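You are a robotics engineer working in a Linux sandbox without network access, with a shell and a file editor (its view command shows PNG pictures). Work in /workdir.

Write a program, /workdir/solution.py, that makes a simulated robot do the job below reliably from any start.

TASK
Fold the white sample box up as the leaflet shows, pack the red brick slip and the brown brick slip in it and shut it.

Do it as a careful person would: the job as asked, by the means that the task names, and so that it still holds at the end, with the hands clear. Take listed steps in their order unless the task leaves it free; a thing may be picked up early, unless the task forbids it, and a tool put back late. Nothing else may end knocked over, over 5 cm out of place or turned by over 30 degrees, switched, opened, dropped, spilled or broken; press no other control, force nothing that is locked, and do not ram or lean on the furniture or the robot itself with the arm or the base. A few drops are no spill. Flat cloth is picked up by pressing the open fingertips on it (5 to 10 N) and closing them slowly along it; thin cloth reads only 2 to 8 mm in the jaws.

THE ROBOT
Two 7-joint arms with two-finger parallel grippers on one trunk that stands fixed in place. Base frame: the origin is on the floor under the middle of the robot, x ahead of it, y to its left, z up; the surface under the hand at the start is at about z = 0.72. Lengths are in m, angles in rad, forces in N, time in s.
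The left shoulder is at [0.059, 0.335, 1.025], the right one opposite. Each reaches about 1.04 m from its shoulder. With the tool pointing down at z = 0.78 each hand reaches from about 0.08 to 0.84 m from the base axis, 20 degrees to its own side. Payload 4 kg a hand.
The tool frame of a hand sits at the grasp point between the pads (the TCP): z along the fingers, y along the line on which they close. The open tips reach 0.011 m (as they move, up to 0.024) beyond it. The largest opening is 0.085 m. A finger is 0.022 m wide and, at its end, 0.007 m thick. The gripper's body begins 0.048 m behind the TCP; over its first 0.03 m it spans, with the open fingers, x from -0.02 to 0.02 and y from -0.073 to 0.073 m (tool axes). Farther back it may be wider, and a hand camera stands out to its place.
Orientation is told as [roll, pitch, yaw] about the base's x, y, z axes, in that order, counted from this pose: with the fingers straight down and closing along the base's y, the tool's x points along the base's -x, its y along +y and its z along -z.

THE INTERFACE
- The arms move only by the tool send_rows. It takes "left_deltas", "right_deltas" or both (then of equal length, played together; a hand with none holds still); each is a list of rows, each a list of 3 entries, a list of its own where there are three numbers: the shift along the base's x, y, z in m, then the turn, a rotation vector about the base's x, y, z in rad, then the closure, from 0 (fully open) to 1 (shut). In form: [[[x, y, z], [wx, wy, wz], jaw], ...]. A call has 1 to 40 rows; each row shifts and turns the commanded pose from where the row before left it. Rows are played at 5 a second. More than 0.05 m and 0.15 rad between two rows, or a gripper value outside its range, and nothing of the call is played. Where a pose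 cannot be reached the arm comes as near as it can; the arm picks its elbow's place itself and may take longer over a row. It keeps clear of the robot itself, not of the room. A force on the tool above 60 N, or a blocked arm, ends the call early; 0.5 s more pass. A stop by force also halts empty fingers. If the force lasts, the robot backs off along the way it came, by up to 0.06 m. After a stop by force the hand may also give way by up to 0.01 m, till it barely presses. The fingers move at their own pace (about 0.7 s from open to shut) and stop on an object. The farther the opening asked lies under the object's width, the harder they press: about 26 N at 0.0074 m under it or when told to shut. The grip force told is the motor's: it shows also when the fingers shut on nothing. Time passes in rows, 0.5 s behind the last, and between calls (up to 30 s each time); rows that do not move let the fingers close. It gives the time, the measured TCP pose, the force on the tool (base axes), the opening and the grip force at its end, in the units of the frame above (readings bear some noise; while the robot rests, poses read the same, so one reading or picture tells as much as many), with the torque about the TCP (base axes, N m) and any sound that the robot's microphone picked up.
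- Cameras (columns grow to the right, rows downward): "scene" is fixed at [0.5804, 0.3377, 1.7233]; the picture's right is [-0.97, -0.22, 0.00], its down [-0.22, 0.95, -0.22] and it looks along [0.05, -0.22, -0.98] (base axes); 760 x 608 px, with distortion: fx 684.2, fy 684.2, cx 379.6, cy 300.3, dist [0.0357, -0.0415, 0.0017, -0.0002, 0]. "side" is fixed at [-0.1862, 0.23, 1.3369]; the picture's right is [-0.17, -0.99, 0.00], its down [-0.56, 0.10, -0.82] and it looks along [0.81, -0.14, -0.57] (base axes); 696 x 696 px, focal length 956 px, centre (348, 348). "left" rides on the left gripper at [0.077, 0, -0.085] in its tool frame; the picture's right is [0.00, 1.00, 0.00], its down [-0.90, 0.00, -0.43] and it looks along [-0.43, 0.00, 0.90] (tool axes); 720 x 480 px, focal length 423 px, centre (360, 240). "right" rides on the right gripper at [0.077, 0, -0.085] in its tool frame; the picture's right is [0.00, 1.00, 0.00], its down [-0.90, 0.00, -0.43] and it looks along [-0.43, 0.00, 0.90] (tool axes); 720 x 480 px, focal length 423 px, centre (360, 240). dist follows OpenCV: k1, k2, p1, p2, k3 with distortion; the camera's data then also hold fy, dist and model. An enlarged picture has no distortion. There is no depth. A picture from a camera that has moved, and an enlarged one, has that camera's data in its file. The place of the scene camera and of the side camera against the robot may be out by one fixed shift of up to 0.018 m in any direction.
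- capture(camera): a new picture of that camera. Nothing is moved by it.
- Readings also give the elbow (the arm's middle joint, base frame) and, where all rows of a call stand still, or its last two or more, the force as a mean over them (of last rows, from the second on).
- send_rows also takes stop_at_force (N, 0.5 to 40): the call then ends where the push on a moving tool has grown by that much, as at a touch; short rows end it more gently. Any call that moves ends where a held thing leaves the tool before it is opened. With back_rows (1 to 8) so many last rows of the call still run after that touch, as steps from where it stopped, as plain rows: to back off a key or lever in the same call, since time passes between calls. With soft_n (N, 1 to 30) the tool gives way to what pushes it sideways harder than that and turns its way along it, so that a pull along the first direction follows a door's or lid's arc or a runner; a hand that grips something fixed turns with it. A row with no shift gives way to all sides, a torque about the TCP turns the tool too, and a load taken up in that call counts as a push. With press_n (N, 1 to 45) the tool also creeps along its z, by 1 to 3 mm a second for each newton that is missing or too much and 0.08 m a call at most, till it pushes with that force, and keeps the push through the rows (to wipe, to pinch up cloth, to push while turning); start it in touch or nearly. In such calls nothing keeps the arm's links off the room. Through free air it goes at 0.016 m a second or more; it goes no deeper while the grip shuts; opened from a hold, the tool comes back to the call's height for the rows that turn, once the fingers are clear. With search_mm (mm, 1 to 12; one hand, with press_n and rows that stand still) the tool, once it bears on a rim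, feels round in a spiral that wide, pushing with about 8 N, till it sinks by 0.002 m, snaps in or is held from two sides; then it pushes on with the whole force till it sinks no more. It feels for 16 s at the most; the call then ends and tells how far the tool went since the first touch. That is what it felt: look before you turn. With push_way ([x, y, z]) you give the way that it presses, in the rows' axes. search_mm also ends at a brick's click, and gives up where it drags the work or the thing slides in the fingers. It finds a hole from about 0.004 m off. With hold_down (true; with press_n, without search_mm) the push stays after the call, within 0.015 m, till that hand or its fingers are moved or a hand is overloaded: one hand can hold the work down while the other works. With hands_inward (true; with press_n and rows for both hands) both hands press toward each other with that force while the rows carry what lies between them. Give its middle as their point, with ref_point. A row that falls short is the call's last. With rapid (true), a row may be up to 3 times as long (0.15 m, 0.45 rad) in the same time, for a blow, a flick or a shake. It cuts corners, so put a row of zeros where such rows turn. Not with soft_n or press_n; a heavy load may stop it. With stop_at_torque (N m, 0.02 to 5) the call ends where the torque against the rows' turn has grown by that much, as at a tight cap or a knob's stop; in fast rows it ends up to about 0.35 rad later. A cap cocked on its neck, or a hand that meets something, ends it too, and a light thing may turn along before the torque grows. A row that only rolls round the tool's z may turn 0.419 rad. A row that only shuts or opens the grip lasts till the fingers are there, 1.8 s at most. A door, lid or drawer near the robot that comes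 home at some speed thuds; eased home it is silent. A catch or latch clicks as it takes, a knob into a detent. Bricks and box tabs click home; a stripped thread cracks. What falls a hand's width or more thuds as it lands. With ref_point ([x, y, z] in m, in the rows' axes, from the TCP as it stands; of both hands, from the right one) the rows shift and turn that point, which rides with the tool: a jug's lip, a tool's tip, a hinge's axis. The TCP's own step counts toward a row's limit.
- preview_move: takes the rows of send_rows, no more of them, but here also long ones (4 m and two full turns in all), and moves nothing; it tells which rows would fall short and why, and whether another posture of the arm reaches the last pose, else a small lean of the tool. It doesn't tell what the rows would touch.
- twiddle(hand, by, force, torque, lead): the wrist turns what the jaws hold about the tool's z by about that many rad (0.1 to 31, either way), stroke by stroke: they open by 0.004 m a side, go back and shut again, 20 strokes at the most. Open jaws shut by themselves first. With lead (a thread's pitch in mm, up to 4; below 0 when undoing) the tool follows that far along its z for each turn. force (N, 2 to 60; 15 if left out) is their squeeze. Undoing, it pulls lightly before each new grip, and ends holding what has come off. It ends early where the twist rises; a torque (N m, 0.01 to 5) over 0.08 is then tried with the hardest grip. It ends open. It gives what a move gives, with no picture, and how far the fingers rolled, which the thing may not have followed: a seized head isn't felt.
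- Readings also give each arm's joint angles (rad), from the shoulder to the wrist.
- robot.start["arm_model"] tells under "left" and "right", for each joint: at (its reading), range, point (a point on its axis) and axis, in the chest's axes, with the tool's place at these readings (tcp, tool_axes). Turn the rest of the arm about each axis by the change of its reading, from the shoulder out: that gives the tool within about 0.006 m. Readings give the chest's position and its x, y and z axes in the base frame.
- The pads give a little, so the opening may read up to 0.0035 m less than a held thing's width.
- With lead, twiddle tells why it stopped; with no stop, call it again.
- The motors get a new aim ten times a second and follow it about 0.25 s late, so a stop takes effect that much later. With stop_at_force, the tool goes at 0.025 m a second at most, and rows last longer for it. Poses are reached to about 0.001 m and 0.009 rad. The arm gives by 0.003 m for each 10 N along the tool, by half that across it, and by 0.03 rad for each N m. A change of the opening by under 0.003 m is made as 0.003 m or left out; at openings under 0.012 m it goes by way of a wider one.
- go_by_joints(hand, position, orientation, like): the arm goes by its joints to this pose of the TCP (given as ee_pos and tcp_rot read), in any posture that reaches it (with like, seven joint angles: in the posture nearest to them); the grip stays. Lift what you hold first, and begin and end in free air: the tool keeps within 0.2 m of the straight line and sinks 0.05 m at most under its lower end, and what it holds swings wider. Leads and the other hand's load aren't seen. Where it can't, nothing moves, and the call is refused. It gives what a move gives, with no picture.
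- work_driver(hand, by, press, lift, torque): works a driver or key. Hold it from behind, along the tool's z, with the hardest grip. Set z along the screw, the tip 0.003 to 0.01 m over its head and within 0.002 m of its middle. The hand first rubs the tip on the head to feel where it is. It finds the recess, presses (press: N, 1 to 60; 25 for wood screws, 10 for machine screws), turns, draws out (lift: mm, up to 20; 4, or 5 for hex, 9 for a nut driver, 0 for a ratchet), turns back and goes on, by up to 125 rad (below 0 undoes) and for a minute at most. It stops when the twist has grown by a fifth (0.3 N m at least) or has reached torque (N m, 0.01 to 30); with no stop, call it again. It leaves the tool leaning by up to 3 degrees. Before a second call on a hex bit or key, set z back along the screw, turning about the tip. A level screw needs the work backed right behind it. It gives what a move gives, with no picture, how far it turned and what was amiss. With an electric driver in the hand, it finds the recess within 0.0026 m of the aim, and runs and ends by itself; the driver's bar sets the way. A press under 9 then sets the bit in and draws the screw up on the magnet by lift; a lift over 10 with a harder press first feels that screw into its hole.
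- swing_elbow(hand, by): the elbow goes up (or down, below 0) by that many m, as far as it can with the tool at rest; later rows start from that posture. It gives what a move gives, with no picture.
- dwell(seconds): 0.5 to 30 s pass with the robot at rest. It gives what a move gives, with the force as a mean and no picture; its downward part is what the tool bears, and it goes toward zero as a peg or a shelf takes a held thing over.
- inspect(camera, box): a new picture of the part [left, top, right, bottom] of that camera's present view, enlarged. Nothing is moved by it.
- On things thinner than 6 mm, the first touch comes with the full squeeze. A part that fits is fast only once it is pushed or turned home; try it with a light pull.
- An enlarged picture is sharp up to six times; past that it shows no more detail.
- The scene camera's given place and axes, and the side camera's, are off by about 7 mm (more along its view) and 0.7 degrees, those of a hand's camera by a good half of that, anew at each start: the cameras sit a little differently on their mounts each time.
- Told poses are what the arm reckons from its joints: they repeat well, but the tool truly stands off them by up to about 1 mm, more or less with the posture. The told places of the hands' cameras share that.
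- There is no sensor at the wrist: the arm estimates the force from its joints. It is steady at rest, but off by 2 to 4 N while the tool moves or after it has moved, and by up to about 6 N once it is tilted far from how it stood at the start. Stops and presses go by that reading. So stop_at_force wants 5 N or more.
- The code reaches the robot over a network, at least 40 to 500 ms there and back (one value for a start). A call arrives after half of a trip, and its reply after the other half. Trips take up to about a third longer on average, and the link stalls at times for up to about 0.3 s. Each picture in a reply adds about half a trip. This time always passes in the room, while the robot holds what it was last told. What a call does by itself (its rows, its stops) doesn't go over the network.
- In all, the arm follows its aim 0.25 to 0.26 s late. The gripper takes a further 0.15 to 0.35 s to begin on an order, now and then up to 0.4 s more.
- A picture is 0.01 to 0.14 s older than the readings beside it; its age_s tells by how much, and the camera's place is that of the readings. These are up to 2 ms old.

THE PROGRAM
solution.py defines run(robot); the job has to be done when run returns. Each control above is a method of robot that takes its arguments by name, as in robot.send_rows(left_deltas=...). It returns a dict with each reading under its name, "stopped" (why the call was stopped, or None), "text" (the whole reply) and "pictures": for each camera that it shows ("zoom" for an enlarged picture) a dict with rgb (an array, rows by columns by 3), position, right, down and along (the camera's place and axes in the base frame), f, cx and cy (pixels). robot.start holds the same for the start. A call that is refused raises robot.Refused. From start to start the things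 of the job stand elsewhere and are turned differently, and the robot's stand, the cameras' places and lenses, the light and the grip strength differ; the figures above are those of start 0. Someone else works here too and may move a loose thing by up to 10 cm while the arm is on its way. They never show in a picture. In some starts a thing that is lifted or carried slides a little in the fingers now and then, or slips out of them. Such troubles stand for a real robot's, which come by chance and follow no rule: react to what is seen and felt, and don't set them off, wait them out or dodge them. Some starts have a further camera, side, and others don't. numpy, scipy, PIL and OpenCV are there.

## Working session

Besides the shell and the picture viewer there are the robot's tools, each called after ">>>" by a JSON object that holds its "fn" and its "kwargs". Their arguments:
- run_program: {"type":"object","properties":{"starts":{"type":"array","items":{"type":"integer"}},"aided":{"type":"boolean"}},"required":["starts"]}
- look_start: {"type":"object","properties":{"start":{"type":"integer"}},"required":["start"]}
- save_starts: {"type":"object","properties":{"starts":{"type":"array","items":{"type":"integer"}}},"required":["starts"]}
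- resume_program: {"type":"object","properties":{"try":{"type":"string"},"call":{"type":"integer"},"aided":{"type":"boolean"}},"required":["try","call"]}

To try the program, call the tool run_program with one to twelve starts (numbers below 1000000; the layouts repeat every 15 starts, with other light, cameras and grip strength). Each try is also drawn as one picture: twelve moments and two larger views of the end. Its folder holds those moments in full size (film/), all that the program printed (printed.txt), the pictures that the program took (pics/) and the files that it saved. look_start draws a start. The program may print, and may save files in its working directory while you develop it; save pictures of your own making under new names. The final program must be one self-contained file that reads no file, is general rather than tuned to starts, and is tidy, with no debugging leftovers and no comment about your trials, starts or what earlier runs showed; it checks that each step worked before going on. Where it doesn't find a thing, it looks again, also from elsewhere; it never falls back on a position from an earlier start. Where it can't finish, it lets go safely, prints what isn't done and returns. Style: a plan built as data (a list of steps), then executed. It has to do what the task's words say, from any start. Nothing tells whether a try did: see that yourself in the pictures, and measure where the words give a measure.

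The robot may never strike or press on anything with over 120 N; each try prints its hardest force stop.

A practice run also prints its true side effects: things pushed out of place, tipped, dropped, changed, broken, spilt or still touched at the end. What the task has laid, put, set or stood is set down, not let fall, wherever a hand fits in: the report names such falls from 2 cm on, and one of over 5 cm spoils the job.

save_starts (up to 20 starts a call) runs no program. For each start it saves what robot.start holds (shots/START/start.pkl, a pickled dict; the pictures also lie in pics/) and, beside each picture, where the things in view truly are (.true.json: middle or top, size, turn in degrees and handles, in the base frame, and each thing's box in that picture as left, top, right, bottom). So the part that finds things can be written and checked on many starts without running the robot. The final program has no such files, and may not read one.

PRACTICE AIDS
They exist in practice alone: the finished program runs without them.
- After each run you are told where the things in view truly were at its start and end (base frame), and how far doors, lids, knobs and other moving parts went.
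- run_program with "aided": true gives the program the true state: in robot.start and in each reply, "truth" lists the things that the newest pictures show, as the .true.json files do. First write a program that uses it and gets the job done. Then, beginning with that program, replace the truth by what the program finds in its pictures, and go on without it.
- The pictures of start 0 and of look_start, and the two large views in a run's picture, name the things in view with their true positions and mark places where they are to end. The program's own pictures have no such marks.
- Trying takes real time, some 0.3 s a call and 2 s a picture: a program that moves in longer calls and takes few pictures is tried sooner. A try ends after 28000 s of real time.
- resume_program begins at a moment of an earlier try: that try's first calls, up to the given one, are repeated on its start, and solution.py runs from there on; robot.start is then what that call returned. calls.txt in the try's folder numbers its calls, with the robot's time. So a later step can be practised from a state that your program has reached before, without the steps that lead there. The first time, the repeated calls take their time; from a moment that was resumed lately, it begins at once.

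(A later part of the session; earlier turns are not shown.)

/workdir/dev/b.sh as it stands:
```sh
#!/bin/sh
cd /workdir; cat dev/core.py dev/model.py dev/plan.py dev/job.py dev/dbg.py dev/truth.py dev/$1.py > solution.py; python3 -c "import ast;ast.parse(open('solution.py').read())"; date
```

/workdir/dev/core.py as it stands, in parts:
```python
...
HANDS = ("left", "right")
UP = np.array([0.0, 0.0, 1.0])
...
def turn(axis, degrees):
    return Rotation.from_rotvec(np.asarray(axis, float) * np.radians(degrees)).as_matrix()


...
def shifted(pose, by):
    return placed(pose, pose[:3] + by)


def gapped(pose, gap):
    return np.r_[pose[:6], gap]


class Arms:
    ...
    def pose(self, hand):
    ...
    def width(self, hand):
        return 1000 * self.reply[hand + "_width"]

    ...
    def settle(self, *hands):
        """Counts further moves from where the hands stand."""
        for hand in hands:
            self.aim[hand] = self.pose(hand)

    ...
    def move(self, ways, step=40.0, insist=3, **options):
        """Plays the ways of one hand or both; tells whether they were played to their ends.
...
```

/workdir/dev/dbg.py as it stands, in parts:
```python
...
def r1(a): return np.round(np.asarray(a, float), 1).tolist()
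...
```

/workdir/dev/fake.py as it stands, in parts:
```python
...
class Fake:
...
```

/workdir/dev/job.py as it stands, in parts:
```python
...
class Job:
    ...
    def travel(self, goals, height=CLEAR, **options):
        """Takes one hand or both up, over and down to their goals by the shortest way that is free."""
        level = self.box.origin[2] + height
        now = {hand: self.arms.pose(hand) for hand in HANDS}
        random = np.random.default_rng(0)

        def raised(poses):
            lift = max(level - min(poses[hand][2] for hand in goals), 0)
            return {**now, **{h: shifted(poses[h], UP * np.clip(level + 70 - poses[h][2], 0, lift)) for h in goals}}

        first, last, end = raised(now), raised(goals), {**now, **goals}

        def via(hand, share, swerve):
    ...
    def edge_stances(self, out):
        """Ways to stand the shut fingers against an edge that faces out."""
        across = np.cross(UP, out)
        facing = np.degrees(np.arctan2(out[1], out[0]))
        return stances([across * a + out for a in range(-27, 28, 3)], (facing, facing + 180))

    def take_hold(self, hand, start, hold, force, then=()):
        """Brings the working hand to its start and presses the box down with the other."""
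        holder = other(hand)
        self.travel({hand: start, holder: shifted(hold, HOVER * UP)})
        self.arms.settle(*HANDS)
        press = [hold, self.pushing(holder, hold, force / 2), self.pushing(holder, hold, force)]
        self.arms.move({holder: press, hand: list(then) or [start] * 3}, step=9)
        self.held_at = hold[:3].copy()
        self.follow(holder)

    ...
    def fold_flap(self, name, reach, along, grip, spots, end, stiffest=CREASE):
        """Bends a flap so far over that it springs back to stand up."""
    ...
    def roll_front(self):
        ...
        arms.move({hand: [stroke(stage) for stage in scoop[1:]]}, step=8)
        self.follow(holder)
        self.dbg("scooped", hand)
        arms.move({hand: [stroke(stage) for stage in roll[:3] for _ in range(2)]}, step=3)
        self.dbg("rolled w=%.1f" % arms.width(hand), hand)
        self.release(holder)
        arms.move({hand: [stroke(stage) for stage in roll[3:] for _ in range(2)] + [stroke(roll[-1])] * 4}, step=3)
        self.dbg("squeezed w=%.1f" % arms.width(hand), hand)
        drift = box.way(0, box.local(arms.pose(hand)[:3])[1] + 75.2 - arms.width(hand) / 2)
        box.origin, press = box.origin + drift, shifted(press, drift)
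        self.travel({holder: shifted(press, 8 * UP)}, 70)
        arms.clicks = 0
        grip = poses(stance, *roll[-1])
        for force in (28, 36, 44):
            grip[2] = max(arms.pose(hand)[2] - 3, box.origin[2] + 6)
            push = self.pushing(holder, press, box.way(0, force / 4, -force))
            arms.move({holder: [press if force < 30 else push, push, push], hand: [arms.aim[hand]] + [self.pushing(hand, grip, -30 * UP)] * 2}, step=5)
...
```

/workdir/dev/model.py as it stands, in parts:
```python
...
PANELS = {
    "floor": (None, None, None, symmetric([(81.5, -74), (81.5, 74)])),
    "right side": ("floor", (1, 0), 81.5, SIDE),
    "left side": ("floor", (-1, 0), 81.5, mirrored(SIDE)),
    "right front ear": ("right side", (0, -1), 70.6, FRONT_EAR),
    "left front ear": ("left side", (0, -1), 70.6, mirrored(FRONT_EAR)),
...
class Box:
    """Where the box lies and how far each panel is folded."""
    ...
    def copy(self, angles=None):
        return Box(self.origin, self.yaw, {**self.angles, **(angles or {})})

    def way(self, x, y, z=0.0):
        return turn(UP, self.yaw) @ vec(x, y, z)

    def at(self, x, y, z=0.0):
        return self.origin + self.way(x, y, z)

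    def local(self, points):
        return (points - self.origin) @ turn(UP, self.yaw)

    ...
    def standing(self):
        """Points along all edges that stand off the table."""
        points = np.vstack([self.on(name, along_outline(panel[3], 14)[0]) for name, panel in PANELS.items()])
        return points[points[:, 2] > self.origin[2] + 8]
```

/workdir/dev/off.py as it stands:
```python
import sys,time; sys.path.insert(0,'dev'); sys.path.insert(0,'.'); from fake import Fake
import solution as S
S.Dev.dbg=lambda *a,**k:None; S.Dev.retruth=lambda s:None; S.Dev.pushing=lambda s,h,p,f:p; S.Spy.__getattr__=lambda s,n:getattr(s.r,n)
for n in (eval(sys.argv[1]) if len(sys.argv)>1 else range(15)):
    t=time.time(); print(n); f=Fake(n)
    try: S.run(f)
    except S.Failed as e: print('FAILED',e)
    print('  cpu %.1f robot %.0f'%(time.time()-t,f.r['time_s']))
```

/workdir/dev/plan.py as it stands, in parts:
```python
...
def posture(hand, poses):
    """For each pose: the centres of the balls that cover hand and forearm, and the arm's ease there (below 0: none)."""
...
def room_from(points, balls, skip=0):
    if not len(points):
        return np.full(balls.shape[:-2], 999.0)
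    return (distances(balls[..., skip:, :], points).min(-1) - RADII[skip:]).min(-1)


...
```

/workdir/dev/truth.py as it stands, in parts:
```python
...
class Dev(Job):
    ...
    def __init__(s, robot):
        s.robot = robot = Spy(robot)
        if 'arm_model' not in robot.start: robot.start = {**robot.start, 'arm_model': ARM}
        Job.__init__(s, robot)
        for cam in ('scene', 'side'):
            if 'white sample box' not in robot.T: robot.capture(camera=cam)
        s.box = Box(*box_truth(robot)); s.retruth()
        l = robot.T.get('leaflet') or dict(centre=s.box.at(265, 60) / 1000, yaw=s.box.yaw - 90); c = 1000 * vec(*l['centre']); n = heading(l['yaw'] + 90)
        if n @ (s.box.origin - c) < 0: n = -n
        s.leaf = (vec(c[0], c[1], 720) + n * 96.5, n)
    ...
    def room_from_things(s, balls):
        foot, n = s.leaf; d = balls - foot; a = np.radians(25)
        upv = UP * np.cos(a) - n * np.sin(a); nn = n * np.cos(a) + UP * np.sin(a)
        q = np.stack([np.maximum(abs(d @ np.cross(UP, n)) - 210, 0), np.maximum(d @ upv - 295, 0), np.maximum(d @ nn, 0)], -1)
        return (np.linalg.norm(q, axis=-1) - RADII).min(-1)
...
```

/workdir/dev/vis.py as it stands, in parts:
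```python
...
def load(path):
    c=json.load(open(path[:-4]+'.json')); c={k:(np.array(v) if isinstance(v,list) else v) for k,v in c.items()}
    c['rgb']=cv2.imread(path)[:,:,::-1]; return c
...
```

```bash
cd /workdir; python3 - <<'EOF'
s=open('dev/job.py').read()
s=s.replace("box.local(arms.pose(hand)[:3])[1] + 75.2 - arms.width(hand) / 2)","box.local(arms.pose(hand)[:3])[1] + 69.5)")
s=s.replace('''        arms.settle(*HANDS)
        opened = gapped(arms.aim[hand], 26 if arms.clicks else 70)
        arms.move({holder: [shifted(press, 15 * UP)] + [shifted(press, 45 * UP)] * 4,
                   hand: [arms.aim[hand]] + [opened]''','''        grip = arms.pose(hand)
        opened = gapped(grip, 26 if arms.clicks else 70)
        arms.move({holder: [shifted(press, 15 * UP)] + [shifted(press, 45 * UP)] * 4,
                   hand: [grip] + [opened]''')
s=s.replace('''        now = {hand: self.arms.pose(hand) for hand in HANDS}
''','''        self.arms.settle(*goals)
        now = {hand: self.arms.pose(hand) for hand in HANDS}
''')
open('dev/job.py','w').write(s)
EOF
cat > dev/e8.py <<'EOF'
def run(robot):
    J = Dev(robot); J.pic = 80
    J.box.angles.update({k: 90 for k in PANELS if 'side' in k or 'ear' in k or k in ('front wall', 'wall top', 'inner wall')})
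    for name, reach, along, spots in (('right lid wing', 29.8, (0, 190), [(-x, y) for x in (0, 25) for y in (170, 190)]),
            ('left lid wing', 29.8, (0, 190), [(x, y) for x in (0, 20) for y in (170, 190)]),
            ('lid flap', 29.8, (0, 0), [(0, y) for y in (135, 160)])):
        J.fold_flap(name, reach, along, 25, spots, 180)
EOF
dev/b.sh e8; tail -1 runs/044_start0/calls.txt; sed -i 's/^for n in (eval/if len(sys.argv)>2:\n    bt=S.box_truth; S.box_truth=lambda r:(S.Box(*bt(r)).at(*eval(sys.argv[2])),bt(r)[1])\nfor n in (eval/' dev/off.py; python3 dev/off.py "range(15)" "(15,-145)"  | grep -v cpu | cut -c1-130
```

```text
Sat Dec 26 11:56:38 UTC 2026
114 221.8 s inspect
0
  share right [126.0, 190.0, 2.0] [-9.0, -15.6, -33.0, 0.0] hold [-25.0, 190.0, 5.4] [-6.0, 10.4, -120.0, 0.0] room 17.1
  share left [-126.0, 190.0, 2.0] [9.0, 15.6, -33.0, 0.0] hold [20.0, 170.0, 9.9] [-0.0, -32.0, -60.0, 0.0] room 35.8
  share left [0.0, 300.0, 2.0] [-2.0, 2.5, 57.0, 0.0] hold [-0.0, 135.0, 7.9] [-0.0, -22.0, -60.0, 0.0] room 34.2
1
  share right [126.0, 190.0, 2.0] [0.2, -1.0, -76.0, 0.0] hold [-25.0, 170.0, 7.9] [0.0, 22.0, -120.0, 0.0] room 21.5
  share left [-126.0, 190.0, 2.0] [-0.2, 1.0, 104.0, 0.0] hold [20.0, 170.0, 9.9] [-0.0, -32.0, -60.0, 0.0] room 38.0
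  share left [0.0, 300.0, 2.0] [-2.7, 14.8, 14.0, 0.0] hold [-0.0, 135.0, 7.9] [-11.0, -19.1, -90.0, 0.0] room 41.2
2
  share right [126.0, 190.0, 2.0] [-11.2, -4.5, -73.0, 0.0] hold [-25.0, 170.0, 9.9] [-16.0, 27.7, 150.0, 0.0] room 39.4
  share left [-126.0, 190.0, 2.0] [-0.3, 1.0, 107.0, 0.0] hold [20.0, 170.0, 9.9] [-0.0, -32.0, -60.0, 0.0] room 37.5
  share left [0.0, 300.0, 2.0] [-1.7, 8.9, 17.0, 0.0] hold [0.0, 135.0, 7.9] [-11.0, -19.1, -90.0, 0.0] room 37.1
3
  share right [126.0, 190.0, 2.0] [-17.7, -11.4, 120.0, 0.0] hold [-25.0, 190.0, 7.9] [19.1, 11.0, 0.0, 0.0] room 14.5
  share left [-126.0, 190.0, 2.0] [-0.5, 0.9, 120.0, 0.0] hold [20.0, 170.0, 9.9] [-0.0, -32.0, -60.0, 0.0] room 34.7
  share left [-0.0, 300.0, 2.0] [-0.6, 3.1, 30.0, 0.0] hold [-0.0, 135.0, 7.9] [-11.0, -19.1, -90.0, 0.0] room 34.3
4
  share right [126.0, 190.0, 2.0] [-18.6, -15.2, 127.0, 0.0] hold [-25.0, 190.0, 7.9] [19.1, 11.0, 0.0, 0.0] room 13.8
  share left [-126.0, 190.0, 2.0] [4.2, 4.4, 127.0, 0.0] hold [20.0, 170.0, 7.9] [11.0, -19.1, 150.0, 0.0] room 22.9
  share left [0.0, 300.0, 2.0] [0.8, 0.6, 37.0, 0.0] hold [-0.0, 135.0, 7.9] [-22.0, 0.0, 150.0, 0.0] room 27.8
5
  share right [126.0, 190.0, 2.0] [-18.3, -10.4, 117.0, 0.0] hold [-25.0, 190.0, 7.9] [19.1, 11.0, 0.0, 0.0] room 16.0
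  share left [-126.0, 190.0, 2.0] [-0.5, 0.9, 117.0, 0.0] hold [20.0, 170.0, 9.9] [-0.0, -32.0, -60.0, 0.0] room 35.5
  share left [-0.0, 300.0, 2.0] [-0.5, 3.1, 27.0, 0.0] hold [0.0, 135.0, 7.9] [-11.0, -19.1, -90.0, 0.0] room 34.2
6
FAILED the hands find no room
7
FAILED the hands find no room
8
FAILED the hands find no room
9
  share right [126.0, 190.0, 2.0] [-16.9, -17.1, 133.0, 0.0] hold [-25.0, 190.0, 7.9] [11.0, 19.1, 30.0, 0.0] room 21.6
  share left [-126.0, 190.0, 2.0] [3.7, 4.8, 133.0, 0.0] hold [20.0, 170.0, 9.9] [-0.0, -32.0, -60.0, 0.0] room 42.2
  share left [0.0, 300.0, 2.0] [-5.4, 7.3, 43.0, 0.0] hold [0.0, 135.0, 7.9] [-0.0, -22.0, -60.0, 0.0] room 34.7
10
  share right [126.0, 190.0, 2.0] [-18.9, -9.1, 113.0, 0.0] hold [-25.0, 190.0, 7.9] [19.1, 11.0, 0.0, 0.0] room 16.4
  travel room -2.0 legs 4
  share left [-126.0, 190.0, 2.0] [-0.4, 0.9, 113.0, 0.0] hold [20.0, 170.0, 9.9] [-0.0, -32.0, -60.0, 0.0] room 36.4
  share left [-0.0, 300.0, 2.0] [-1.4, 5.9, 23.0, 0.0] hold [0.0, 135.0, 7.9] [-11.0, -19.1, -90.0, 0.0] room 35.6
11
FAILED the hands find no room
12
  share right [126.0, 190.0, 2.0] [-17.3, -20.7, -42.0, 0.0] hold [-25.0, 190.0, 7.9] [-11.0, 19.1, -30.0, 0.0] room 32.0
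  share left [-126.0, 190.0, 2.0] [3.3, 5.1, 138.0, 0.0] hold [20.0, 170.0, 9.9] [-0.0, -32.0, -60.0, 0.0] room 40.8
  share left [-0.0, 300.0, 2.0] [0.7, 0.7, 48.0, 0.0] hold [0.0, 135.0, 7.9] [-11.0, -19.1, -90.0, 0.0] room 30.8
13
  share right [126.0, 190.0, 2.0] [8.8, -2.1, -97.0, 0.0] hold [-25.0, 170.0, 7.9] [0.0, 22.0, -120.0, 0.0] room 28.7
  share left [-126.0, 190.0, 2.0] [9.1, -0.1, 83.0, 0.0] hold [20.0, 170.0, 7.9] [-11.0, -19.1, -90.0, 0.0] room 32.5
  share right [-0.0, 300.0, 2.0] [-1.9, -23.9, -7.0, 0.0] hold [0.0, 135.0, 5.4] [-10.4, 6.0, 90.0, 0.0] room 35.0
14
  share right [126.0, 190.0, 2.0] [-20.7, -17.4, 128.0, 0.0] hold [-25.0, 190.0, 7.9] [11.0, 19.1, 90.0, 0.0] room 25.0
  share left [-126.0, 190.0, 2.0] [1.7, 2.6, 128.0, 0.0] hold [20.0, 170.0, 9.9] [-0.0, -32.0, -60.0, 0.0] room 37.9
  share left [0.0, 300.0, 2.0] [-6.6, 10.1, 38.0, 0.0] hold [0.0, 135.0, 7.9] [-0.0, -22.0, -60.0, 0.0] room 36.3
```

>>> {"fn": "resume_program", "kwargs": {"try": "044_start0", "call": 114, "aided": true}}

```text
start 0: the program crashed; ended at 222 s after 0 calls; force stops 0; side effects: none; picture: runs/045_start0/film.png
truly, at the start (base frame, m): white sample box middle [0.588, 0.101, 0.721], turned -33.0 degrees; red brick slip middle [0.321, 0.01, 0.73], turned -124.0 degrees; white sample box inside top [0.589, 0.103, 0.723], turned -33.0 degrees; brown brick slip middle [0.49, -0.16, 0.73], turned 125.0 degrees; white sample box inner wall middle [0.512, -0.016, 0.721], turned to 0.0 degrees (shut 90.0, open 0.0); white sample box wall top middle [0.525, 0.003, 0.721], turned to 0.0 degrees (shut 90.0, open 0.0); white sample box right front ear middle [0.621, -0.033, 0.721], turned to 0.0 degrees (shut 90.0, open 0.0); white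 sample box front wall middle [0.537, 0.022, 0.721], turned to -0.0 degrees (shut 90.0, open 0.0); white sample box left front ear middle [0.452, 0.076, 0.721], turned to 0.0 degrees (shut 90.0, open 0.0); white sample box right side middle [0.673, 0.046, 0.721], turned to 0.0 degrees (shut 90.0, open 0.0); white sample box left back ear middle [0.554, 0.234, 0.721], turned to 0.0 degrees (shut 90.0, open 0.0); white sample box left side middle [0.503, 0.156, 0.721], turned to 0.0 degrees (shut 90.0, open 0.0); white sample box left lid wing middle [0.612, 0.306, 0.721], turned to 0.0 degrees (shut 90.0, open 0.0); white sample box back wall middle [0.639, 0.18, 0.721], turned to -0.0 degrees (shut 90.0, open 0.0); leaflet middle [0.879, -0.05, 0.853], turned -144.0 degrees; white sample box lid middle [0.687, 0.254, 0.721], turned to 0.0 degrees (shut 90.0, open 0.0)
truly, at the end (base frame, m): white sample box middle [0.513, -0.026, 0.721], turned -34.0 degrees; red brick slip middle [0.482, -0.002, 0.733], turned -124.0 degrees; white sample box inside top [0.514, -0.025, 0.723], turned -34.0 degrees; brown brick slip middle [0.541, -0.038, 0.733], turned 57.0 degrees; white sample box wall top middle [0.474, -0.085, 0.761], turned to 76.5 degrees (shut 90.0, open 0.0); white sample box inner wall middle [0.476, -0.082, 0.743], turned to 102.2 degrees (shut 90.0, open 0.0); white sample box front wall middle [0.472, -0.088, 0.741], turned to 89.4 degrees (shut 90.0, open 0.0); white sample box left front ear middle [0.426, -0.053, 0.742], turned to 89.5 degrees (shut 90.0, open 0.0); white sample box right front ear middle [0.522, -0.117, 0.742], turned to 89.5 degrees (shut 90.0, open 0.0); white sample box left side middle [0.445, 0.02, 0.741], turned to 88.3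 degrees (shut 90.0, open 0.0); white sample box right side middle [0.581, -0.072, 0.741], turned to 88.5 degrees (shut 90.0, open 0.0); white sample box left back ear middle [0.503, 0.067, 0.741], turned to 87.6 degrees (shut 90.0, open 0.0); white sample box right back ear middle [0.603, 0.001, 0.741], turned to 84.5 degrees (shut 90.0, open 0.0); white sample box back wall middle [0.565, 0.052, 0.721], turned to 0.0 degrees (shut 90.0, open 0.0); white sample box lid middle [0.615, 0.126, 0.722], turned to -0.0 degrees (shut 90.0, open 0.0); white sample box left lid wing middle [0.54, 0.179, 0.722], turned to 0.0 degrees (shut 90.0, open 0.0)
truly, parts that move: white sample box inner wall turns from 90 (shut) to 0 (open) degrees: 0 at the start, 0 to 120.8 on the way, 102.2 at the end; white sample box wall top turns from 90 (shut) to 0 (open) degrees: 0 at the start, 0 to 81.1 on the way, 76.5 at the end; white sample box right front ear turns from 90 (shut) to 0 (open) degrees: 0 at the start, 0 to 99.2 on the way, 89.5 at the end; white sample box front wall turns from 90 (shut) to 0 (open) degrees: -0 at the start, -0 to 91.4 on the way, 89.4 at the end; white sample box left front ear turns from 90 (shut) to 0 (open) degrees: 0 at the start, 0 to 93.4 on the way, 89.5 at the end; white sample box right side turns from 90 (shut) to 0 (open) degrees: 0 at the start, 0 to 88.5 on the way, 88.5 at the end; white sample box left back ear turns from 90 (shut) to 0 (open) degrees: 0 at the start, 0 to 87.9 on the way, 87.6 at the end; white sample box left side turns from 90 (shut) to 0 (open) degrees: 0 at the start, 0 to 88.5 on the way, 88.3 at the end
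Traceback (most recent call last):
  File "solution.py", line 842, in run
    J.fold_flap(name, reach, along, 25, spots, 180)
    ~~~~~~~~~~~^^^^^^^^^^^^^^^^^^^^^^^^^^^^^^^^^^^^
  File "solution.py", line 545, in fold_flap
    hand, stroke = self.raise_flap(name, reach, reach, along, grip, spots, bends)
                   ~~~~~~~~~~~~~~~^^^^^^^^^^^^^^^^^^^^^^^^^^^^^^^^^^^^^^^^^^^^^^^
  File "solution.py", line 505, in raise_flap
    hand, way, (hold,) = self.share(work, [box.at(*spot, CARD) for spot in spots], [box, box.copy({name: 90})])
                         ~~~~~~~~~~^^^^^^^^^^^^^^^^^^^^^^^^^^^^^^^^^^^^^^^^^^^^^^^^^^^^^^^^^^^^^^^^^^^^^^^^^^^^
  File "solution.py", line 386, in share
    raise Failed("the hands find no room")
<run_path>.Failed: the hands find no room
```

```bash
cd /workdir; sed -i "s/if 'white sample box' not in robot.T: robot.capture(camera=cam)/if 'white sample box' not in robot.T or 'leaflet' not in robot.T: robot.capture(camera=cam)/" dev/truth.py; dev/b.sh e8; python3 dev/off.py "[0]" "(6,-147)"
```

```text
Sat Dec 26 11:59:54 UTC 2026
0
  share right [126.0, 190.0, 2.0] [-9.0, -15.6, -33.0, 0.0] hold [-25.0, 190.0, 5.4] [-6.0, 10.4, -120.0, 0.0] room 17.1
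  share left [-126.0, 190.0, 2.0] [9.0, 15.6, -33.0, 0.0] hold [20.0, 170.0, 9.9] [-0.0, -32.0, -60.0, 0.0] room 35.8
  share left [0.0, 300.0, 2.0] [-2.0, 2.5, 57.0, 0.0] hold [-0.0, 135.0, 7.9] [-0.0, -22.0, -60.0, 0.0] room 34.2
  cpu 1.7 robot 59
```

>>> {"fn": "resume_program", "kwargs": {"try": "044_start0", "call": 114, "aided": true}}

```text
start 0: the program crashed; ended at 222 s after 2 calls; force stops 0; side effects: none; picture: runs/046_start0/film.png
truly, at the start (base frame, m): white sample box middle [0.588, 0.101, 0.721], turned -33.0 degrees; red brick slip middle [0.321, 0.01, 0.73], turned -124.0 degrees; white sample box inside top [0.589, 0.103, 0.723], turned -33.0 degrees; brown brick slip middle [0.49, -0.16, 0.73], turned 125.0 degrees; white sample box inner wall middle [0.512, -0.016, 0.721], turned to 0.0 degrees (shut 90.0, open 0.0); white sample box wall top middle [0.525, 0.003, 0.721], turned to 0.0 degrees (shut 90.0, open 0.0); white sample box right front ear middle [0.621, -0.033, 0.721], turned to 0.0 degrees (shut 90.0, open 0.0); white sample box front wall middle [0.537, 0.022, 0.721], turned to -0.0 degrees (shut 90.0, open 0.0); white sample box left front ear middle [0.452, 0.076, 0.721], turned to 0.0 degrees (shut 90.0, open 0.0); white sample box right side middle [0.673, 0.046, 0.721], turned to 0.0 degrees (shut 90.0, open 0.0); white sample box left back ear middle [0.554, 0.234, 0.721], turned to 0.0 degrees (shut 90.0, open 0.0); white sample box left side middle [0.503, 0.156, 0.721], turned to 0.0 degrees (shut 90.0, open 0.0); white sample box left lid wing middle [0.612, 0.306, 0.721], turned to 0.0 degrees (shut 90.0, open 0.0); white sample box back wall middle [0.639, 0.18, 0.721], turned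 to -0.0 degrees (shut 90.0, open 0.0); leaflet middle [0.879, -0.05, 0.853], turned -144.0 degrees; white sample box lid middle [0.687, 0.254, 0.721], turned to 0.0 degrees (shut 90.0, open 0.0)
truly, at the end (base frame, m): white sample box middle [0.513, -0.026, 0.721], turned -34.0 degrees; red brick slip middle [0.482, -0.002, 0.733], turned -124.0 degrees; white sample box inside top [0.514, -0.025, 0.723], turned -34.0 degrees; brown brick slip middle [0.541, -0.038, 0.733], turned 57.0 degrees; white sample box wall top middle [0.474, -0.085, 0.761], turned to 76.5 degrees (shut 90.0, open 0.0); white sample box inner wall middle [0.476, -0.082, 0.743], turned to 102.2 degrees (shut 90.0, open 0.0); white sample box front wall middle [0.472, -0.088, 0.741], turned to 89.4 degrees (shut 90.0, open 0.0); white sample box left front ear middle [0.426, -0.053, 0.742], turned to 89.5 degrees (shut 90.0, open 0.0); white sample box right front ear middle [0.522, -0.117, 0.742], turned to 89.5 degrees (shut 90.0, open 0.0); white sample box left side middle [0.445, 0.02, 0.741], turned to 88.3 degrees (shut 90.0, open 0.0); white sample box right side middle [0.581, -0.072, 0.741], turned to 88.5 degrees (shut 90.0, open 0.0); white sample box left back ear middle [0.503, 0.067, 0.741], turned to 87.6 degrees (shut 90.0, open 0.0); white sample box right back ear middle [0.603, 0.001, 0.741], turned to 84.5 degrees (shut 90.0, open 0.0); white sample box back wall middle [0.565, 0.052, 0.721], turned to 0.0 degrees (shut 90.0, open 0.0); white sample box lid middle [0.615, 0.126, 0.722], turned to -0.0 degrees (shut 90.0, open 0.0); white sample box left lid wing middle [0.54, 0.179, 0.722], turned to 0.0 degrees (shut 90.0, open 0.0)
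truly, parts that move: white sample box inner wall turns from 90 (shut) to 0 (open) degrees: 0 at the start, 0 to 102.2 on the way, 102.2 at the end; white sample box wall top turns from 90 (shut) to 0 (open) degrees: 0 at the start, 0 to 76.5 on the way, 76.5 at the end; white sample box right front ear turns from 90 (shut) to 0 (open) degrees: 0 at the start, 0 to 89.5 on the way, 89.5 at the end; white sample box front wall turns from 90 (shut) to 0 (open) degrees: -0 at the start, -0 to 89.4 on the way, 89.4 at the end; white sample box left front ear turns from 90 (shut) to 0 (open) degrees: 0 at the start, 0 to 89.5 on the way, 89.5 at the end; white sample box right side turns from 90 (shut) to 0 (open) degrees: 0 at the start, 0 to 88.5 on the way, 88.5 at the end; white sample box left back ear turns from 90 (shut) to 0 (open) degrees: 0 at the start, 0 to 87.6 on the way, 87.6 at the end; white sample box left side turns from 90 (shut) to 0 (open) degrees: 0 at the start, 0 to 88.3 on the way, 88.3 at the end
Traceback (most recent call last):
  File "solution.py", line 842, in run
    J.fold_flap(name, reach, along, 25, spots, 180)
    ~~~~~~~~~~~^^^^^^^^^^^^^^^^^^^^^^^^^^^^^^^^^^^^
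  File "solution.py", line 545, in fold_flap
    hand, stroke = self.raise_flap(name, reach, reach, along, grip, spots, bends)
                   ~~~~~~~~~~~~~~~^^^^^^^^^^^^^^^^^^^^^^^^^^^^^^^^^^^^^^^^^^^^^^^
  File "solution.py", line 505, in raise_flap
    hand, way, (hold,) = self.share(work, [box.at(*spot, CARD) for spot in spots], [box, box.copy({name: 90})])
                         ~~~~~~~~~~^^^^^^^^^^^^^^^^^^^^^^^^^^^^^^^^^^^^^^^^^^^^^^^^^^^^^^^^^^^^^^^^^^^^^^^^^^^^
  File "solution.py", line 386, in share
    raise Failed("the hands find no room")
<run_path>.Failed: the hands find no room
```

```bash
cd /workdir; ls runs/046_start0/pics; cat > /tmp/t.py <<'EOF'
import sys; sys.path[:0]=['/workdir','/workdir/dev']; from solution import *; from fake import Fake
J=Dev(Fake(0)); box=J.box=Box([513,-26,720],-34,{k: 90 for k in PANELS if 'side' in k or 'ear' in k or k in ('front wall', 'wall top', 'inner wall')})
print('leaf foot',r1(box.local(J.leaf[0])),r1(J.leaf[1]@turn(UP,box.yaw)))
out=box.way(1,0); name='right lid wing'
work=J.edge_stances(out)[:,None]+[np.r_[box.at(77+11+s,190,z),0,0,0,0] for s,z in ((38,2),(0,18),(-22,3))]
edges=np.vstack([s.standing() for s in (box,box.copy({name:90}))])
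for h in HANDS:
  b,e=posture(h,work)
  for i in range(0,len(work)):
    if abs(work[i,0,5])<160 and i%4<2 and (i//2)%3==0: print(h,r1(work[i,0,3:5]@turn(UP,box.yaw)[:2,:2]),work[i,0,5],'ease',r1(e[i]),'things',r1(J.room_from_things(b[i]).min()),'edges',r1(room_from(edges,b[i],8).min()))
EOF
python3 /tmp/t.py
```

```text
145_zoom.json
145_zoom.png
146_scene.json
146_scene.png
147_side.json
147_side.png
leaf foot [226.2, 217.8, 0.0] [-0.9, 0.3, 0.0]
left [1.0, -27.0] -34.0 ease [1.0, 20.0, 31.0] things 7.1 edges 19.5
left [1.0, -15.0] -34.0 ease [-0.3, 18.3, 29.5] things 17.5 edges 25.4
left [1.0, -3.0] -34.0 ease [-5.0, 13.2, 24.5] things 26.2 edges 28.0
left [1.0, 9.0] -34.0 ease [-12.6, 5.3, 16.2] things 33.0 edges 27.3
left [1.0, 21.0] -34.0 ease [-22.7, -5.2, 5.2] things 37.5 edges 22.7
right [1.0, -27.0] -34.0 ease [25.2, 22.3, 18.8] things 7.1 edges 19.5
right [1.0, -15.0] -34.0 ease [6.1, 14.5, 19.5] things 17.5 edges 25.4
right [1.0, -3.0] -34.0 ease [-24.6, -17.0, -12.4] things 26.2 edges 28.0
right [1.0, 9.0] -34.0 ease [-56.0, -48.9, -44.7] things 33.0 edges 27.3
right [1.0, 21.0] -34.0 ease [-86.7, -80.0, -76.2] things 37.5 edges 22.7
```

```bash
cd /workdir; grep -l preview runs/*/calls.txt; grep -h -i -A2 "preview\|would\|as far as" runs/*/printed.txt | cut -c1-420 | awk '!s[substr($0,1,60)]++' | head -24; python3 -c "
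import pickle;s=pickle.load(open('shots/0/start.pkl','rb'));m=s['arm_model']['left'];print(m.keys());print(m['range'],m['tool_axes'])
for n in range(15):
  s=pickle.load(open('shots/%d/start.pkl'%n,'rb'));print(n,s['left_joint angles'],s['right_joint angles'],s['chest position'])"
```

```text
runs/012_start0/calls.txt
{'stopped': None, 'text': 'right hand would fall short: row 11, 12 (row 11: joint 7 at its end (1 is at the shoulder); short by 0.011 m and 0.017 rad; another posture of the arm reaches the last pose)', 'right hand would fall short': 'row 11, 12 (row 11: joint 7 at its end (1 is at the shoulder); short by 0.011 m and 0.017 rad; another posture of the arm reaches the last pose)', 'truth': [{'name': 'white sample box',
  TXT ['right hand out of reach, approached as far as the arm can: row 11 (row 11: joint 7 at its end (1 is at the shoulder); short by 0.011 m and 0.017 rad)']
SHORT left [-0.007, 0.403, -0.304, 1.735, 0.136, 0.995, 1.642]
SHORT right [-0.024, 1.583, -1.834, 1.056, 1.553, 1.497, 3.06]
--
right hand out of reach, approached as far as the arm can: row 11 (row 11: joint 7 at its end (1 is at the shoulder); short by 0.011 m and 0.017 rad)
left joints allow a turn about the tool's z of: [2.443, -5.934]
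right joints allow a turn about the tool's z of: [6.109, 0.0]
dict_keys(['stopped', 'time_s', 'left_ee_pos', 'left_tcp_rot', 'left_contact_force', 'left_ft_torque', 'left_width', 'left_grip_force', 'left_joint angles', 'left_elbow', 'right_ee_pos', 'right_tcp_rot', 'right_contact_force', 'right_ft_torque', 'right_width', 'right_grip_force', 'right_joint angles', 'right_elbow', 'right hand out of reach, approached as far as the arm can', "left joints allow a turn about the tool'
SHORT left [0.019, 0.403, -0.274, 1.752, 0.124, 0.972, 1.515]
SHORT right [-0.024, 1.581, -1.831, 1.058, 1.553, 1.496, 3.06]
200 right hand would fall short: row 1, 2, 3, 4, 5, 6, 7, 8, 9, 10, 11, 12, 13, 14, 15, 16 (row 1: joint 7 at its end (1 is at the shoulder); short by 0.014 m and 0.14 rad; another posture of the arm reaches the last pose)
150 right hand would fall short: row 1, 2, 3, 4, 5, 6, 7, 8, 9, 10, 11, 12, 13, 14, 15, 16 (row 1: joint 7 at its end (1 is at the shoulder); short by 0.014 m and 0.14 rad; another posture of the arm reaches the last pose)
120 right hand would fall short: row 1, 2, 3, 4, 5, 6, 7, 8, 9, 10, 11, 12, 13, 14, 15, 16 (row 1: joint 7 at its end (1 is at the shoulder); short by 0.013 m and 0.14 rad; another posture of the arm reaches the last pose)
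100 right hand would fall short: row 1, 2, 3, 4, 5, 6, 7, 8, 9, 10, 11, 12, 13, 14, 15, 16 (row 1: joint 7 at its end (1 is at the shoulder); short by 0.013 m and 0.14 rad; another posture of the arm reaches the last pose)
80 right hand would fall short: row 1, 2, 3, 4, 5, 6, 7, 8, 9, 10, 11, 12, 13, 14, 15, 16 (row 1: joint 7 at its end (1 is at the shoulder); short by 0.013 m and 0.14 rad; another posture of the arm reaches the last pose)
60 right hand would fall short: row 1, 2, 3, 4, 5, 6, 7, 8, 9, 10, 11, 12, 13, 14, 15, 16 (row 1: joint 7 at its end (1 is at the shoulder); short by 0.013 m and 0.14 rad; another posture of the arm reaches the last pose)
  [1 send_rows] left hand out of reach, approached as far as the arm can: row 28 (row 28: the arm would meet the other arm; short by 0.008 m and 0.122 rad) | stopped in row 28 (left hand): the force on the tool passed its limit at 70 N (the readings are from after the stop) (hand on the other arm); the commanded po
  STOPPED stopped in row 28 (left hand): the force on the tool passed its limit at 70 N (the readings are from after the stop) (hand on the other arm); the commanded pose is now the measured one
Traceback (most recent call last):
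dict_keys(['at', 'range', 'point', 'axis', 'slides', 'tcp', 'tool_axes'])
[[-3.05433, 3.05433], [-2.19911, 2.19911], [-3.05433, 3.05433], [0.03491, 2.53073], [-3.05433, 3.05433], [-2.04204, 2.04204], [-3.05433, 3.05433]] [[-1.0, 0.0003, 0.0002], [0.0003, 1.0, -0.0017], [-0.0002, -0.0017, -1.0]]
0 [-0.239, 0.311, -0.525, 1.51, 0.155, 1.361, 2.845] [0.051, 0.604, -0.592, 1.393, 0.342, 1.246, 2.471] [-0.0, -0.0, 1.0248]
1 [-0.127, 0.586, -0.792, 1.429, 0.422, 1.299, 2.45] [-0.36, 0.576, -1.014, 1.501, 0.494, 1.34, 2.447] [-0.0001, -0.0001, 1.0248]
2 [0.648, 0.66, 1.19, 1.632, -0.634, 1.29, -2.489] [-0.01, 0.55, -0.651, 1.321, 0.328, 1.379, 2.51] [-0.0, -0.0001, 1.0249]
3 [-0.237, 0.515, -0.846, 1.426, 0.394, 1.372, 2.524] [-0.061, 0.625, -0.724, 1.454, 0.424, 1.222, 2.426] [-0.0001, -0.0001, 1.0248]
4 [-0.154, 0.494, -0.731, 1.381, 0.326, 1.391, 2.566] [-0.394, 0.499, -1.002, 1.421, 0.417, 1.445, 2.536] [-0.0002, -0.0001, 1.0249]
5 [-0.595, 0.37, -0.953, 1.6, 0.307, 1.33, 2.742] [0.262, 0.435, -0.464, 1.415, 0.195, 1.337, 2.407] [-0.0001, 0.0002, 1.0249]
6 [-0.038, 0.344, -0.688, 1.517, 0.222, 1.358, 2.475] [-0.218, 0.574, -0.827, 1.52, 0.435, 1.239, 2.47] [-0.0003, -0.0, 1.0248]
7 [-0.374, 0.571, -0.654, 1.492, 0.361, 1.199, 2.806] [-0.171, 0.572, -0.831, 1.426, 0.424, 1.328, 2.461] [-0.0001, -0.0001, 1.0245]
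8 [-0.25, 0.431, -0.719, 1.482, 0.286, 1.335, 2.653] [-0.258, 0.562, -0.976, 1.342, 0.461, 1.47, 2.454] [-0.0, 0.0001, 1.0247]
9 [-0.48, 0.609, -0.89, 1.415, 0.475, 1.339, 2.714] [-0.304, 0.539, -0.86, 1.571, 0.426, 1.227, 2.512] [-0.0001, -0.0002, 1.0248]
10 [-0.136, 0.527, -0.764, 1.358, 0.361, 1.398, 2.519] [-0.398, 0.667, -0.984, 1.506, 0.569, 1.274, 2.487] [0.0001, 0.0, 1.0248]
11 [-0.18, 0.41, -0.628, 1.433, 0.241, 1.374, 2.69] [-0.201, 0.613, -0.845, 1.525, 0.476, 1.218, 2.423] [-0.0, -0.0, 1.0247]
12 [-0.436, 0.445, -0.881, 1.599, 0.354, 1.265, 2.635] [-0.246, 0.541, -0.833, 1.506, 0.408, 1.276, 2.506] [-0.0002, 0.0001, 1.0247]
13 [-0.389, 0.653, -1.197, 1.433, 0.606, 1.461, 2.342] [-0.29, 0.564, -0.956, 1.442, 0.463, 1.372, 2.459] [0.0002, 0.0001, 1.0247]
14 [0.545, 0.49, 0.941, 1.529, -0.407, 1.326, -2.71] [0.188, 0.602, -0.489, 1.22, 0.274, 1.382, 2.489] [0.0001, -0.0, 1.0248]
```

```bash
cd /workdir; ls; ls dev; wc -l dev/*.py; cat dev/b.sh; cat dev/core.py
```

```text
dev
pics
runs
shots
solution.py
start0
v
b.sh
core.py
dbg.py
e1.py
e2.py
e3.py
e4.py
e5.py
e6.py
e7.py
e8.py
ex.py
fake.py
fitc.py
geo.py
job.py
job_iwcrease.bak
job_wtcrease.bak
lib0.py
m.py
maps.py
model.py
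off.py
plan.py
poses.pkl
sheet.py
top.py
truth.py
vis.py
  162 dev/core.py
   25 dev/dbg.py
   24 dev/e1.py
    8 dev/e2.py
    6 dev/e3.py
    4 dev/e4.py
    4 dev/e5.py
   17 dev/e6.py
    9 dev/e7.py
    7 dev/e8.py
   18 dev/ex.py
   19 dev/fake.py
   25 dev/fitc.py
   25 dev/geo.py
  456 dev/job.py
   50 dev/lib0.py
   11 dev/m.py
   14 dev/maps.py
   91 dev/model.py
   10 dev/off.py
   65 dev/plan.py
   20 dev/sheet.py
   10 dev/top.py
   36 dev/truth.py
   16 dev/vis.py
 1132 total
#!/bin/sh
cd /workdir; cat dev/core.py dev/model.py dev/plan.py dev/job.py dev/dbg.py dev/truth.py dev/$1.py > solution.py; python3 -c "import ast;ast.parse(open('solution.py').read())"; date
import re

import numpy as np
import cv2
from scipy.spatial.transform import Rotation

HANDS = ("left", "right")
UP = np.array([0.0, 0.0, 1.0])


def vec(*values):
    return np.array(values, float)


def unit(v):
    return v / np.maximum(np.linalg.norm(v, axis=-1, keepdims=True), 1e-9)


def heading(degrees):
    a = np.radians(degrees)
    return np.stack([np.cos(a), np.sin(a), np.zeros_like(a)], -1)


def turn(axis, degrees):
    return Rotation.from_rotvec(np.asarray(axis, float) * np.radians(degrees)).as_matrix()


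def wrap(degrees):
    return (degrees + 180.0) % 360.0 - 180.0


# ---------------------------------------------------------------- the hand
# A pose is [x, y, z, lean x, lean y, yaw, gap]: the point between the ends of the fingers, the way
# in which the hand leans from there, the side on which its camera stands, and the jaws' opening.

OPEN = 85.0
FINGER_WIDTH, FINGER_THICKNESS = 22.0, 7.0
JOINT_STIFFNESS = vec(875, 875, 875, 875, 330, 330, 330)


def finger_length(gap):
    """How far the fingers end beyond the TCP; they swing on links as they open."""
    return np.sqrt(57.15 ** 2 - (np.asarray(gap) / 2 - 4.9) ** 2) * 0.964 - 31.3


def tool_axes(pose):
    pose = np.asarray(pose, float)
    flat = pose.reshape(-1, 7)
    x = heading(flat[:, 5])
    upright = np.stack([x, np.cross(-UP, x), np.broadcast_to(-UP, x.shape)], -1)
    lean = np.radians(np.stack([-flat[:, 4], flat[:, 3], 0 * flat[:, 3]], -1))
    return (Rotation.from_rotvec(lean).as_matrix() @ upright).reshape(pose.shape[:-1] + (3, 3))


def tcp_of(pose):
    return pose[..., :3] - tool_axes(pose)[..., 2] * finger_length(pose[..., 6:7])


def tip_corners(pose):
    """Corners of the end of the shut fingers, from the pose's point."""
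    corners = vec(*[(i * FINGER_WIDTH / 2, j * FINGER_THICKNESS, 0) for i in (-1, 1) for j in (-1, 1)])
    return corners @ tool_axes(pose).T


def placed(pose, point):
    return np.r_[point, pose[3:]]


def shifted(pose, by):
    return placed(pose, pose[:3] + by)


def gapped(pose, gap):
    return np.r_[pose[:6], gap]


class Arms:
    """Moves the hands along lists of poses and keeps what they last read."""

    def __init__(self, robot):
        self.robot = robot
        self.reply = robot.start
        self.aim, self.clicks = {}, 0
        self.settle(*HANDS)

    def pose(self, hand):
        axes = Rotation.from_euler("xyz", self.reply[hand + "_tcp_rot"]).as_matrix() @ np.diag([-1.0, 1.0, -1.0])
        tcp = 1000 * vec(*self.reply[hand + "_ee_pos"])
        gap = self.aim[hand][6] if hand in self.aim else min(self.width(hand), OPEN)
        lean = unit(-axes[:2, 2]) * np.degrees(np.arccos(np.clip(-axes[2, 2], -1, 1)))
        x = Rotation.from_rotvec(np.radians([lean[1], -lean[0], 0])).apply(axes[:, 0])
        yaw = np.degrees(np.arctan2(x[1], x[0]))
        roll = np.degrees(self.reply[hand + "_joint angles"][6])
        near = self.aim[hand][5] if hand in self.aim else (-roll if hand == "left" else roll)
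        return np.r_[tcp + axes[:, 2] * finger_length(gap), lean, near + wrap(yaw - near), gap]

    def force(self, hand):
        return vec(*self.reply[hand + "_contact_force"])

    def width(self, hand):
        return 1000 * self.reply[hand + "_width"]

    def give(self, hand):
        """How far the finger ends yield to a force on them, in mm per N."""
        model = self.robot.start["arm_model"][hand]
        points, axes = np.array(model["point"] + [model["tcp"]]), unit(np.array(model["axis"]))
        for i, change in enumerate(vec(*self.reply[hand + "_joint angles"]) - model["at"]):
            rotation = turn(axes[i], np.degrees(change))
            points[i + 1:] = (points[i + 1:] - points[i]) @ rotation.T + points[i]
            axes[i + 1:] = axes[i + 1:] @ rotation.T
        along = tool_axes(self.aim[hand])[:, 2]
        levers = np.cross(axes, points[7] + along * finger_length(0) / 1000 - points[:7])
        return 1000 * levers.T @ (levers / JOINT_STIFFNESS[:, None]) + 0.25 * np.outer(along, along)

    def settle(self, *hands):
        """Counts further moves from where the hands stand."""
        for hand in hands:
            self.aim[hand] = self.pose(hand)

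    @staticmethod
    def samples(start, ways, step):
        """The poses at the rows' ends; both hands come to their next goals together."""
        poses = {hand: [start[hand]] for hand in ways}
        for goals in zip(*ways.values()):
            legs = [(poses[hand][-1], goal) for hand, goal in zip(ways, goals)]
            length = max(np.linalg.norm(tcp_of(b) - tcp_of(a)) for a, b in legs)
            angle = max(np.linalg.norm((b - a)[3:5]) + abs(b[5] - a[5]) for a, b in legs)
            count = int(np.ceil(max(length / step, angle / 8.3, 1e-3)))
            for hand, (a, b) in zip(ways, legs):
                poses[hand] += [a + (b - a) * (i + 1) / count for i in range(count)]
        return {hand: np.array(p) for hand, p in poses.items()}

    @staticmethod
    def rows(poses):
        axes = tool_axes(poses)
        shifts = np.diff(tcp_of(poses), axis=0) / 1000
        turns = Rotation.from_matrix(axes[1:] @ axes[:-1].transpose(0, 2, 1)).as_rotvec()
        jaws = np.clip(1 - poses[1:, 6] / OPEN, 0, 1)
        return [[s.tolist(), t.tolist(), float(j)] for s, t, j in zip(shifts, turns, jaws)]

    def move(self, ways, step=40.0, insist=3, **options):
        """Plays the ways of one hand or both; tells whether they were played to their ends.

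        insist: how often to go on where card has only slipped along between the jaws.
        """
        poses = self.samples(self.aim, ways, step)
        count = max(len(p) for p in poses.values())
        for first in range(0, count - 1, 40):
            part = {hand: p[first:first + 41] for hand, p in poses.items()}
            self.reply = self.robot.send_rows(**{h + "_deltas": self.rows(p) for h, p in part.items()}, **options)
            self.aim.update({hand: p[-1] for hand, p in part.items()})
            self.clicks += self.reply["text"].count("click")
            stop = self.reply["stopped"] or ""
            if stop or "as far as the arm can" in self.reply["text"]:
                aim, row = dict(self.aim), re.search(r"row (\d+)", stop)
                self.settle(*(HANDS if stop else ways))
                if not insist or "left the tool" not in stop:
                    return False
                done = min(first + int(row.group(1)) if row else first + 40, count - 1)
                rest = {h: list(poses[h][done:]) if h in poses else [aim[h]] * (count - done) for h in HANDS}
                return self.move(rest, step * 1.01, insist - 1, **options)
        return True
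```

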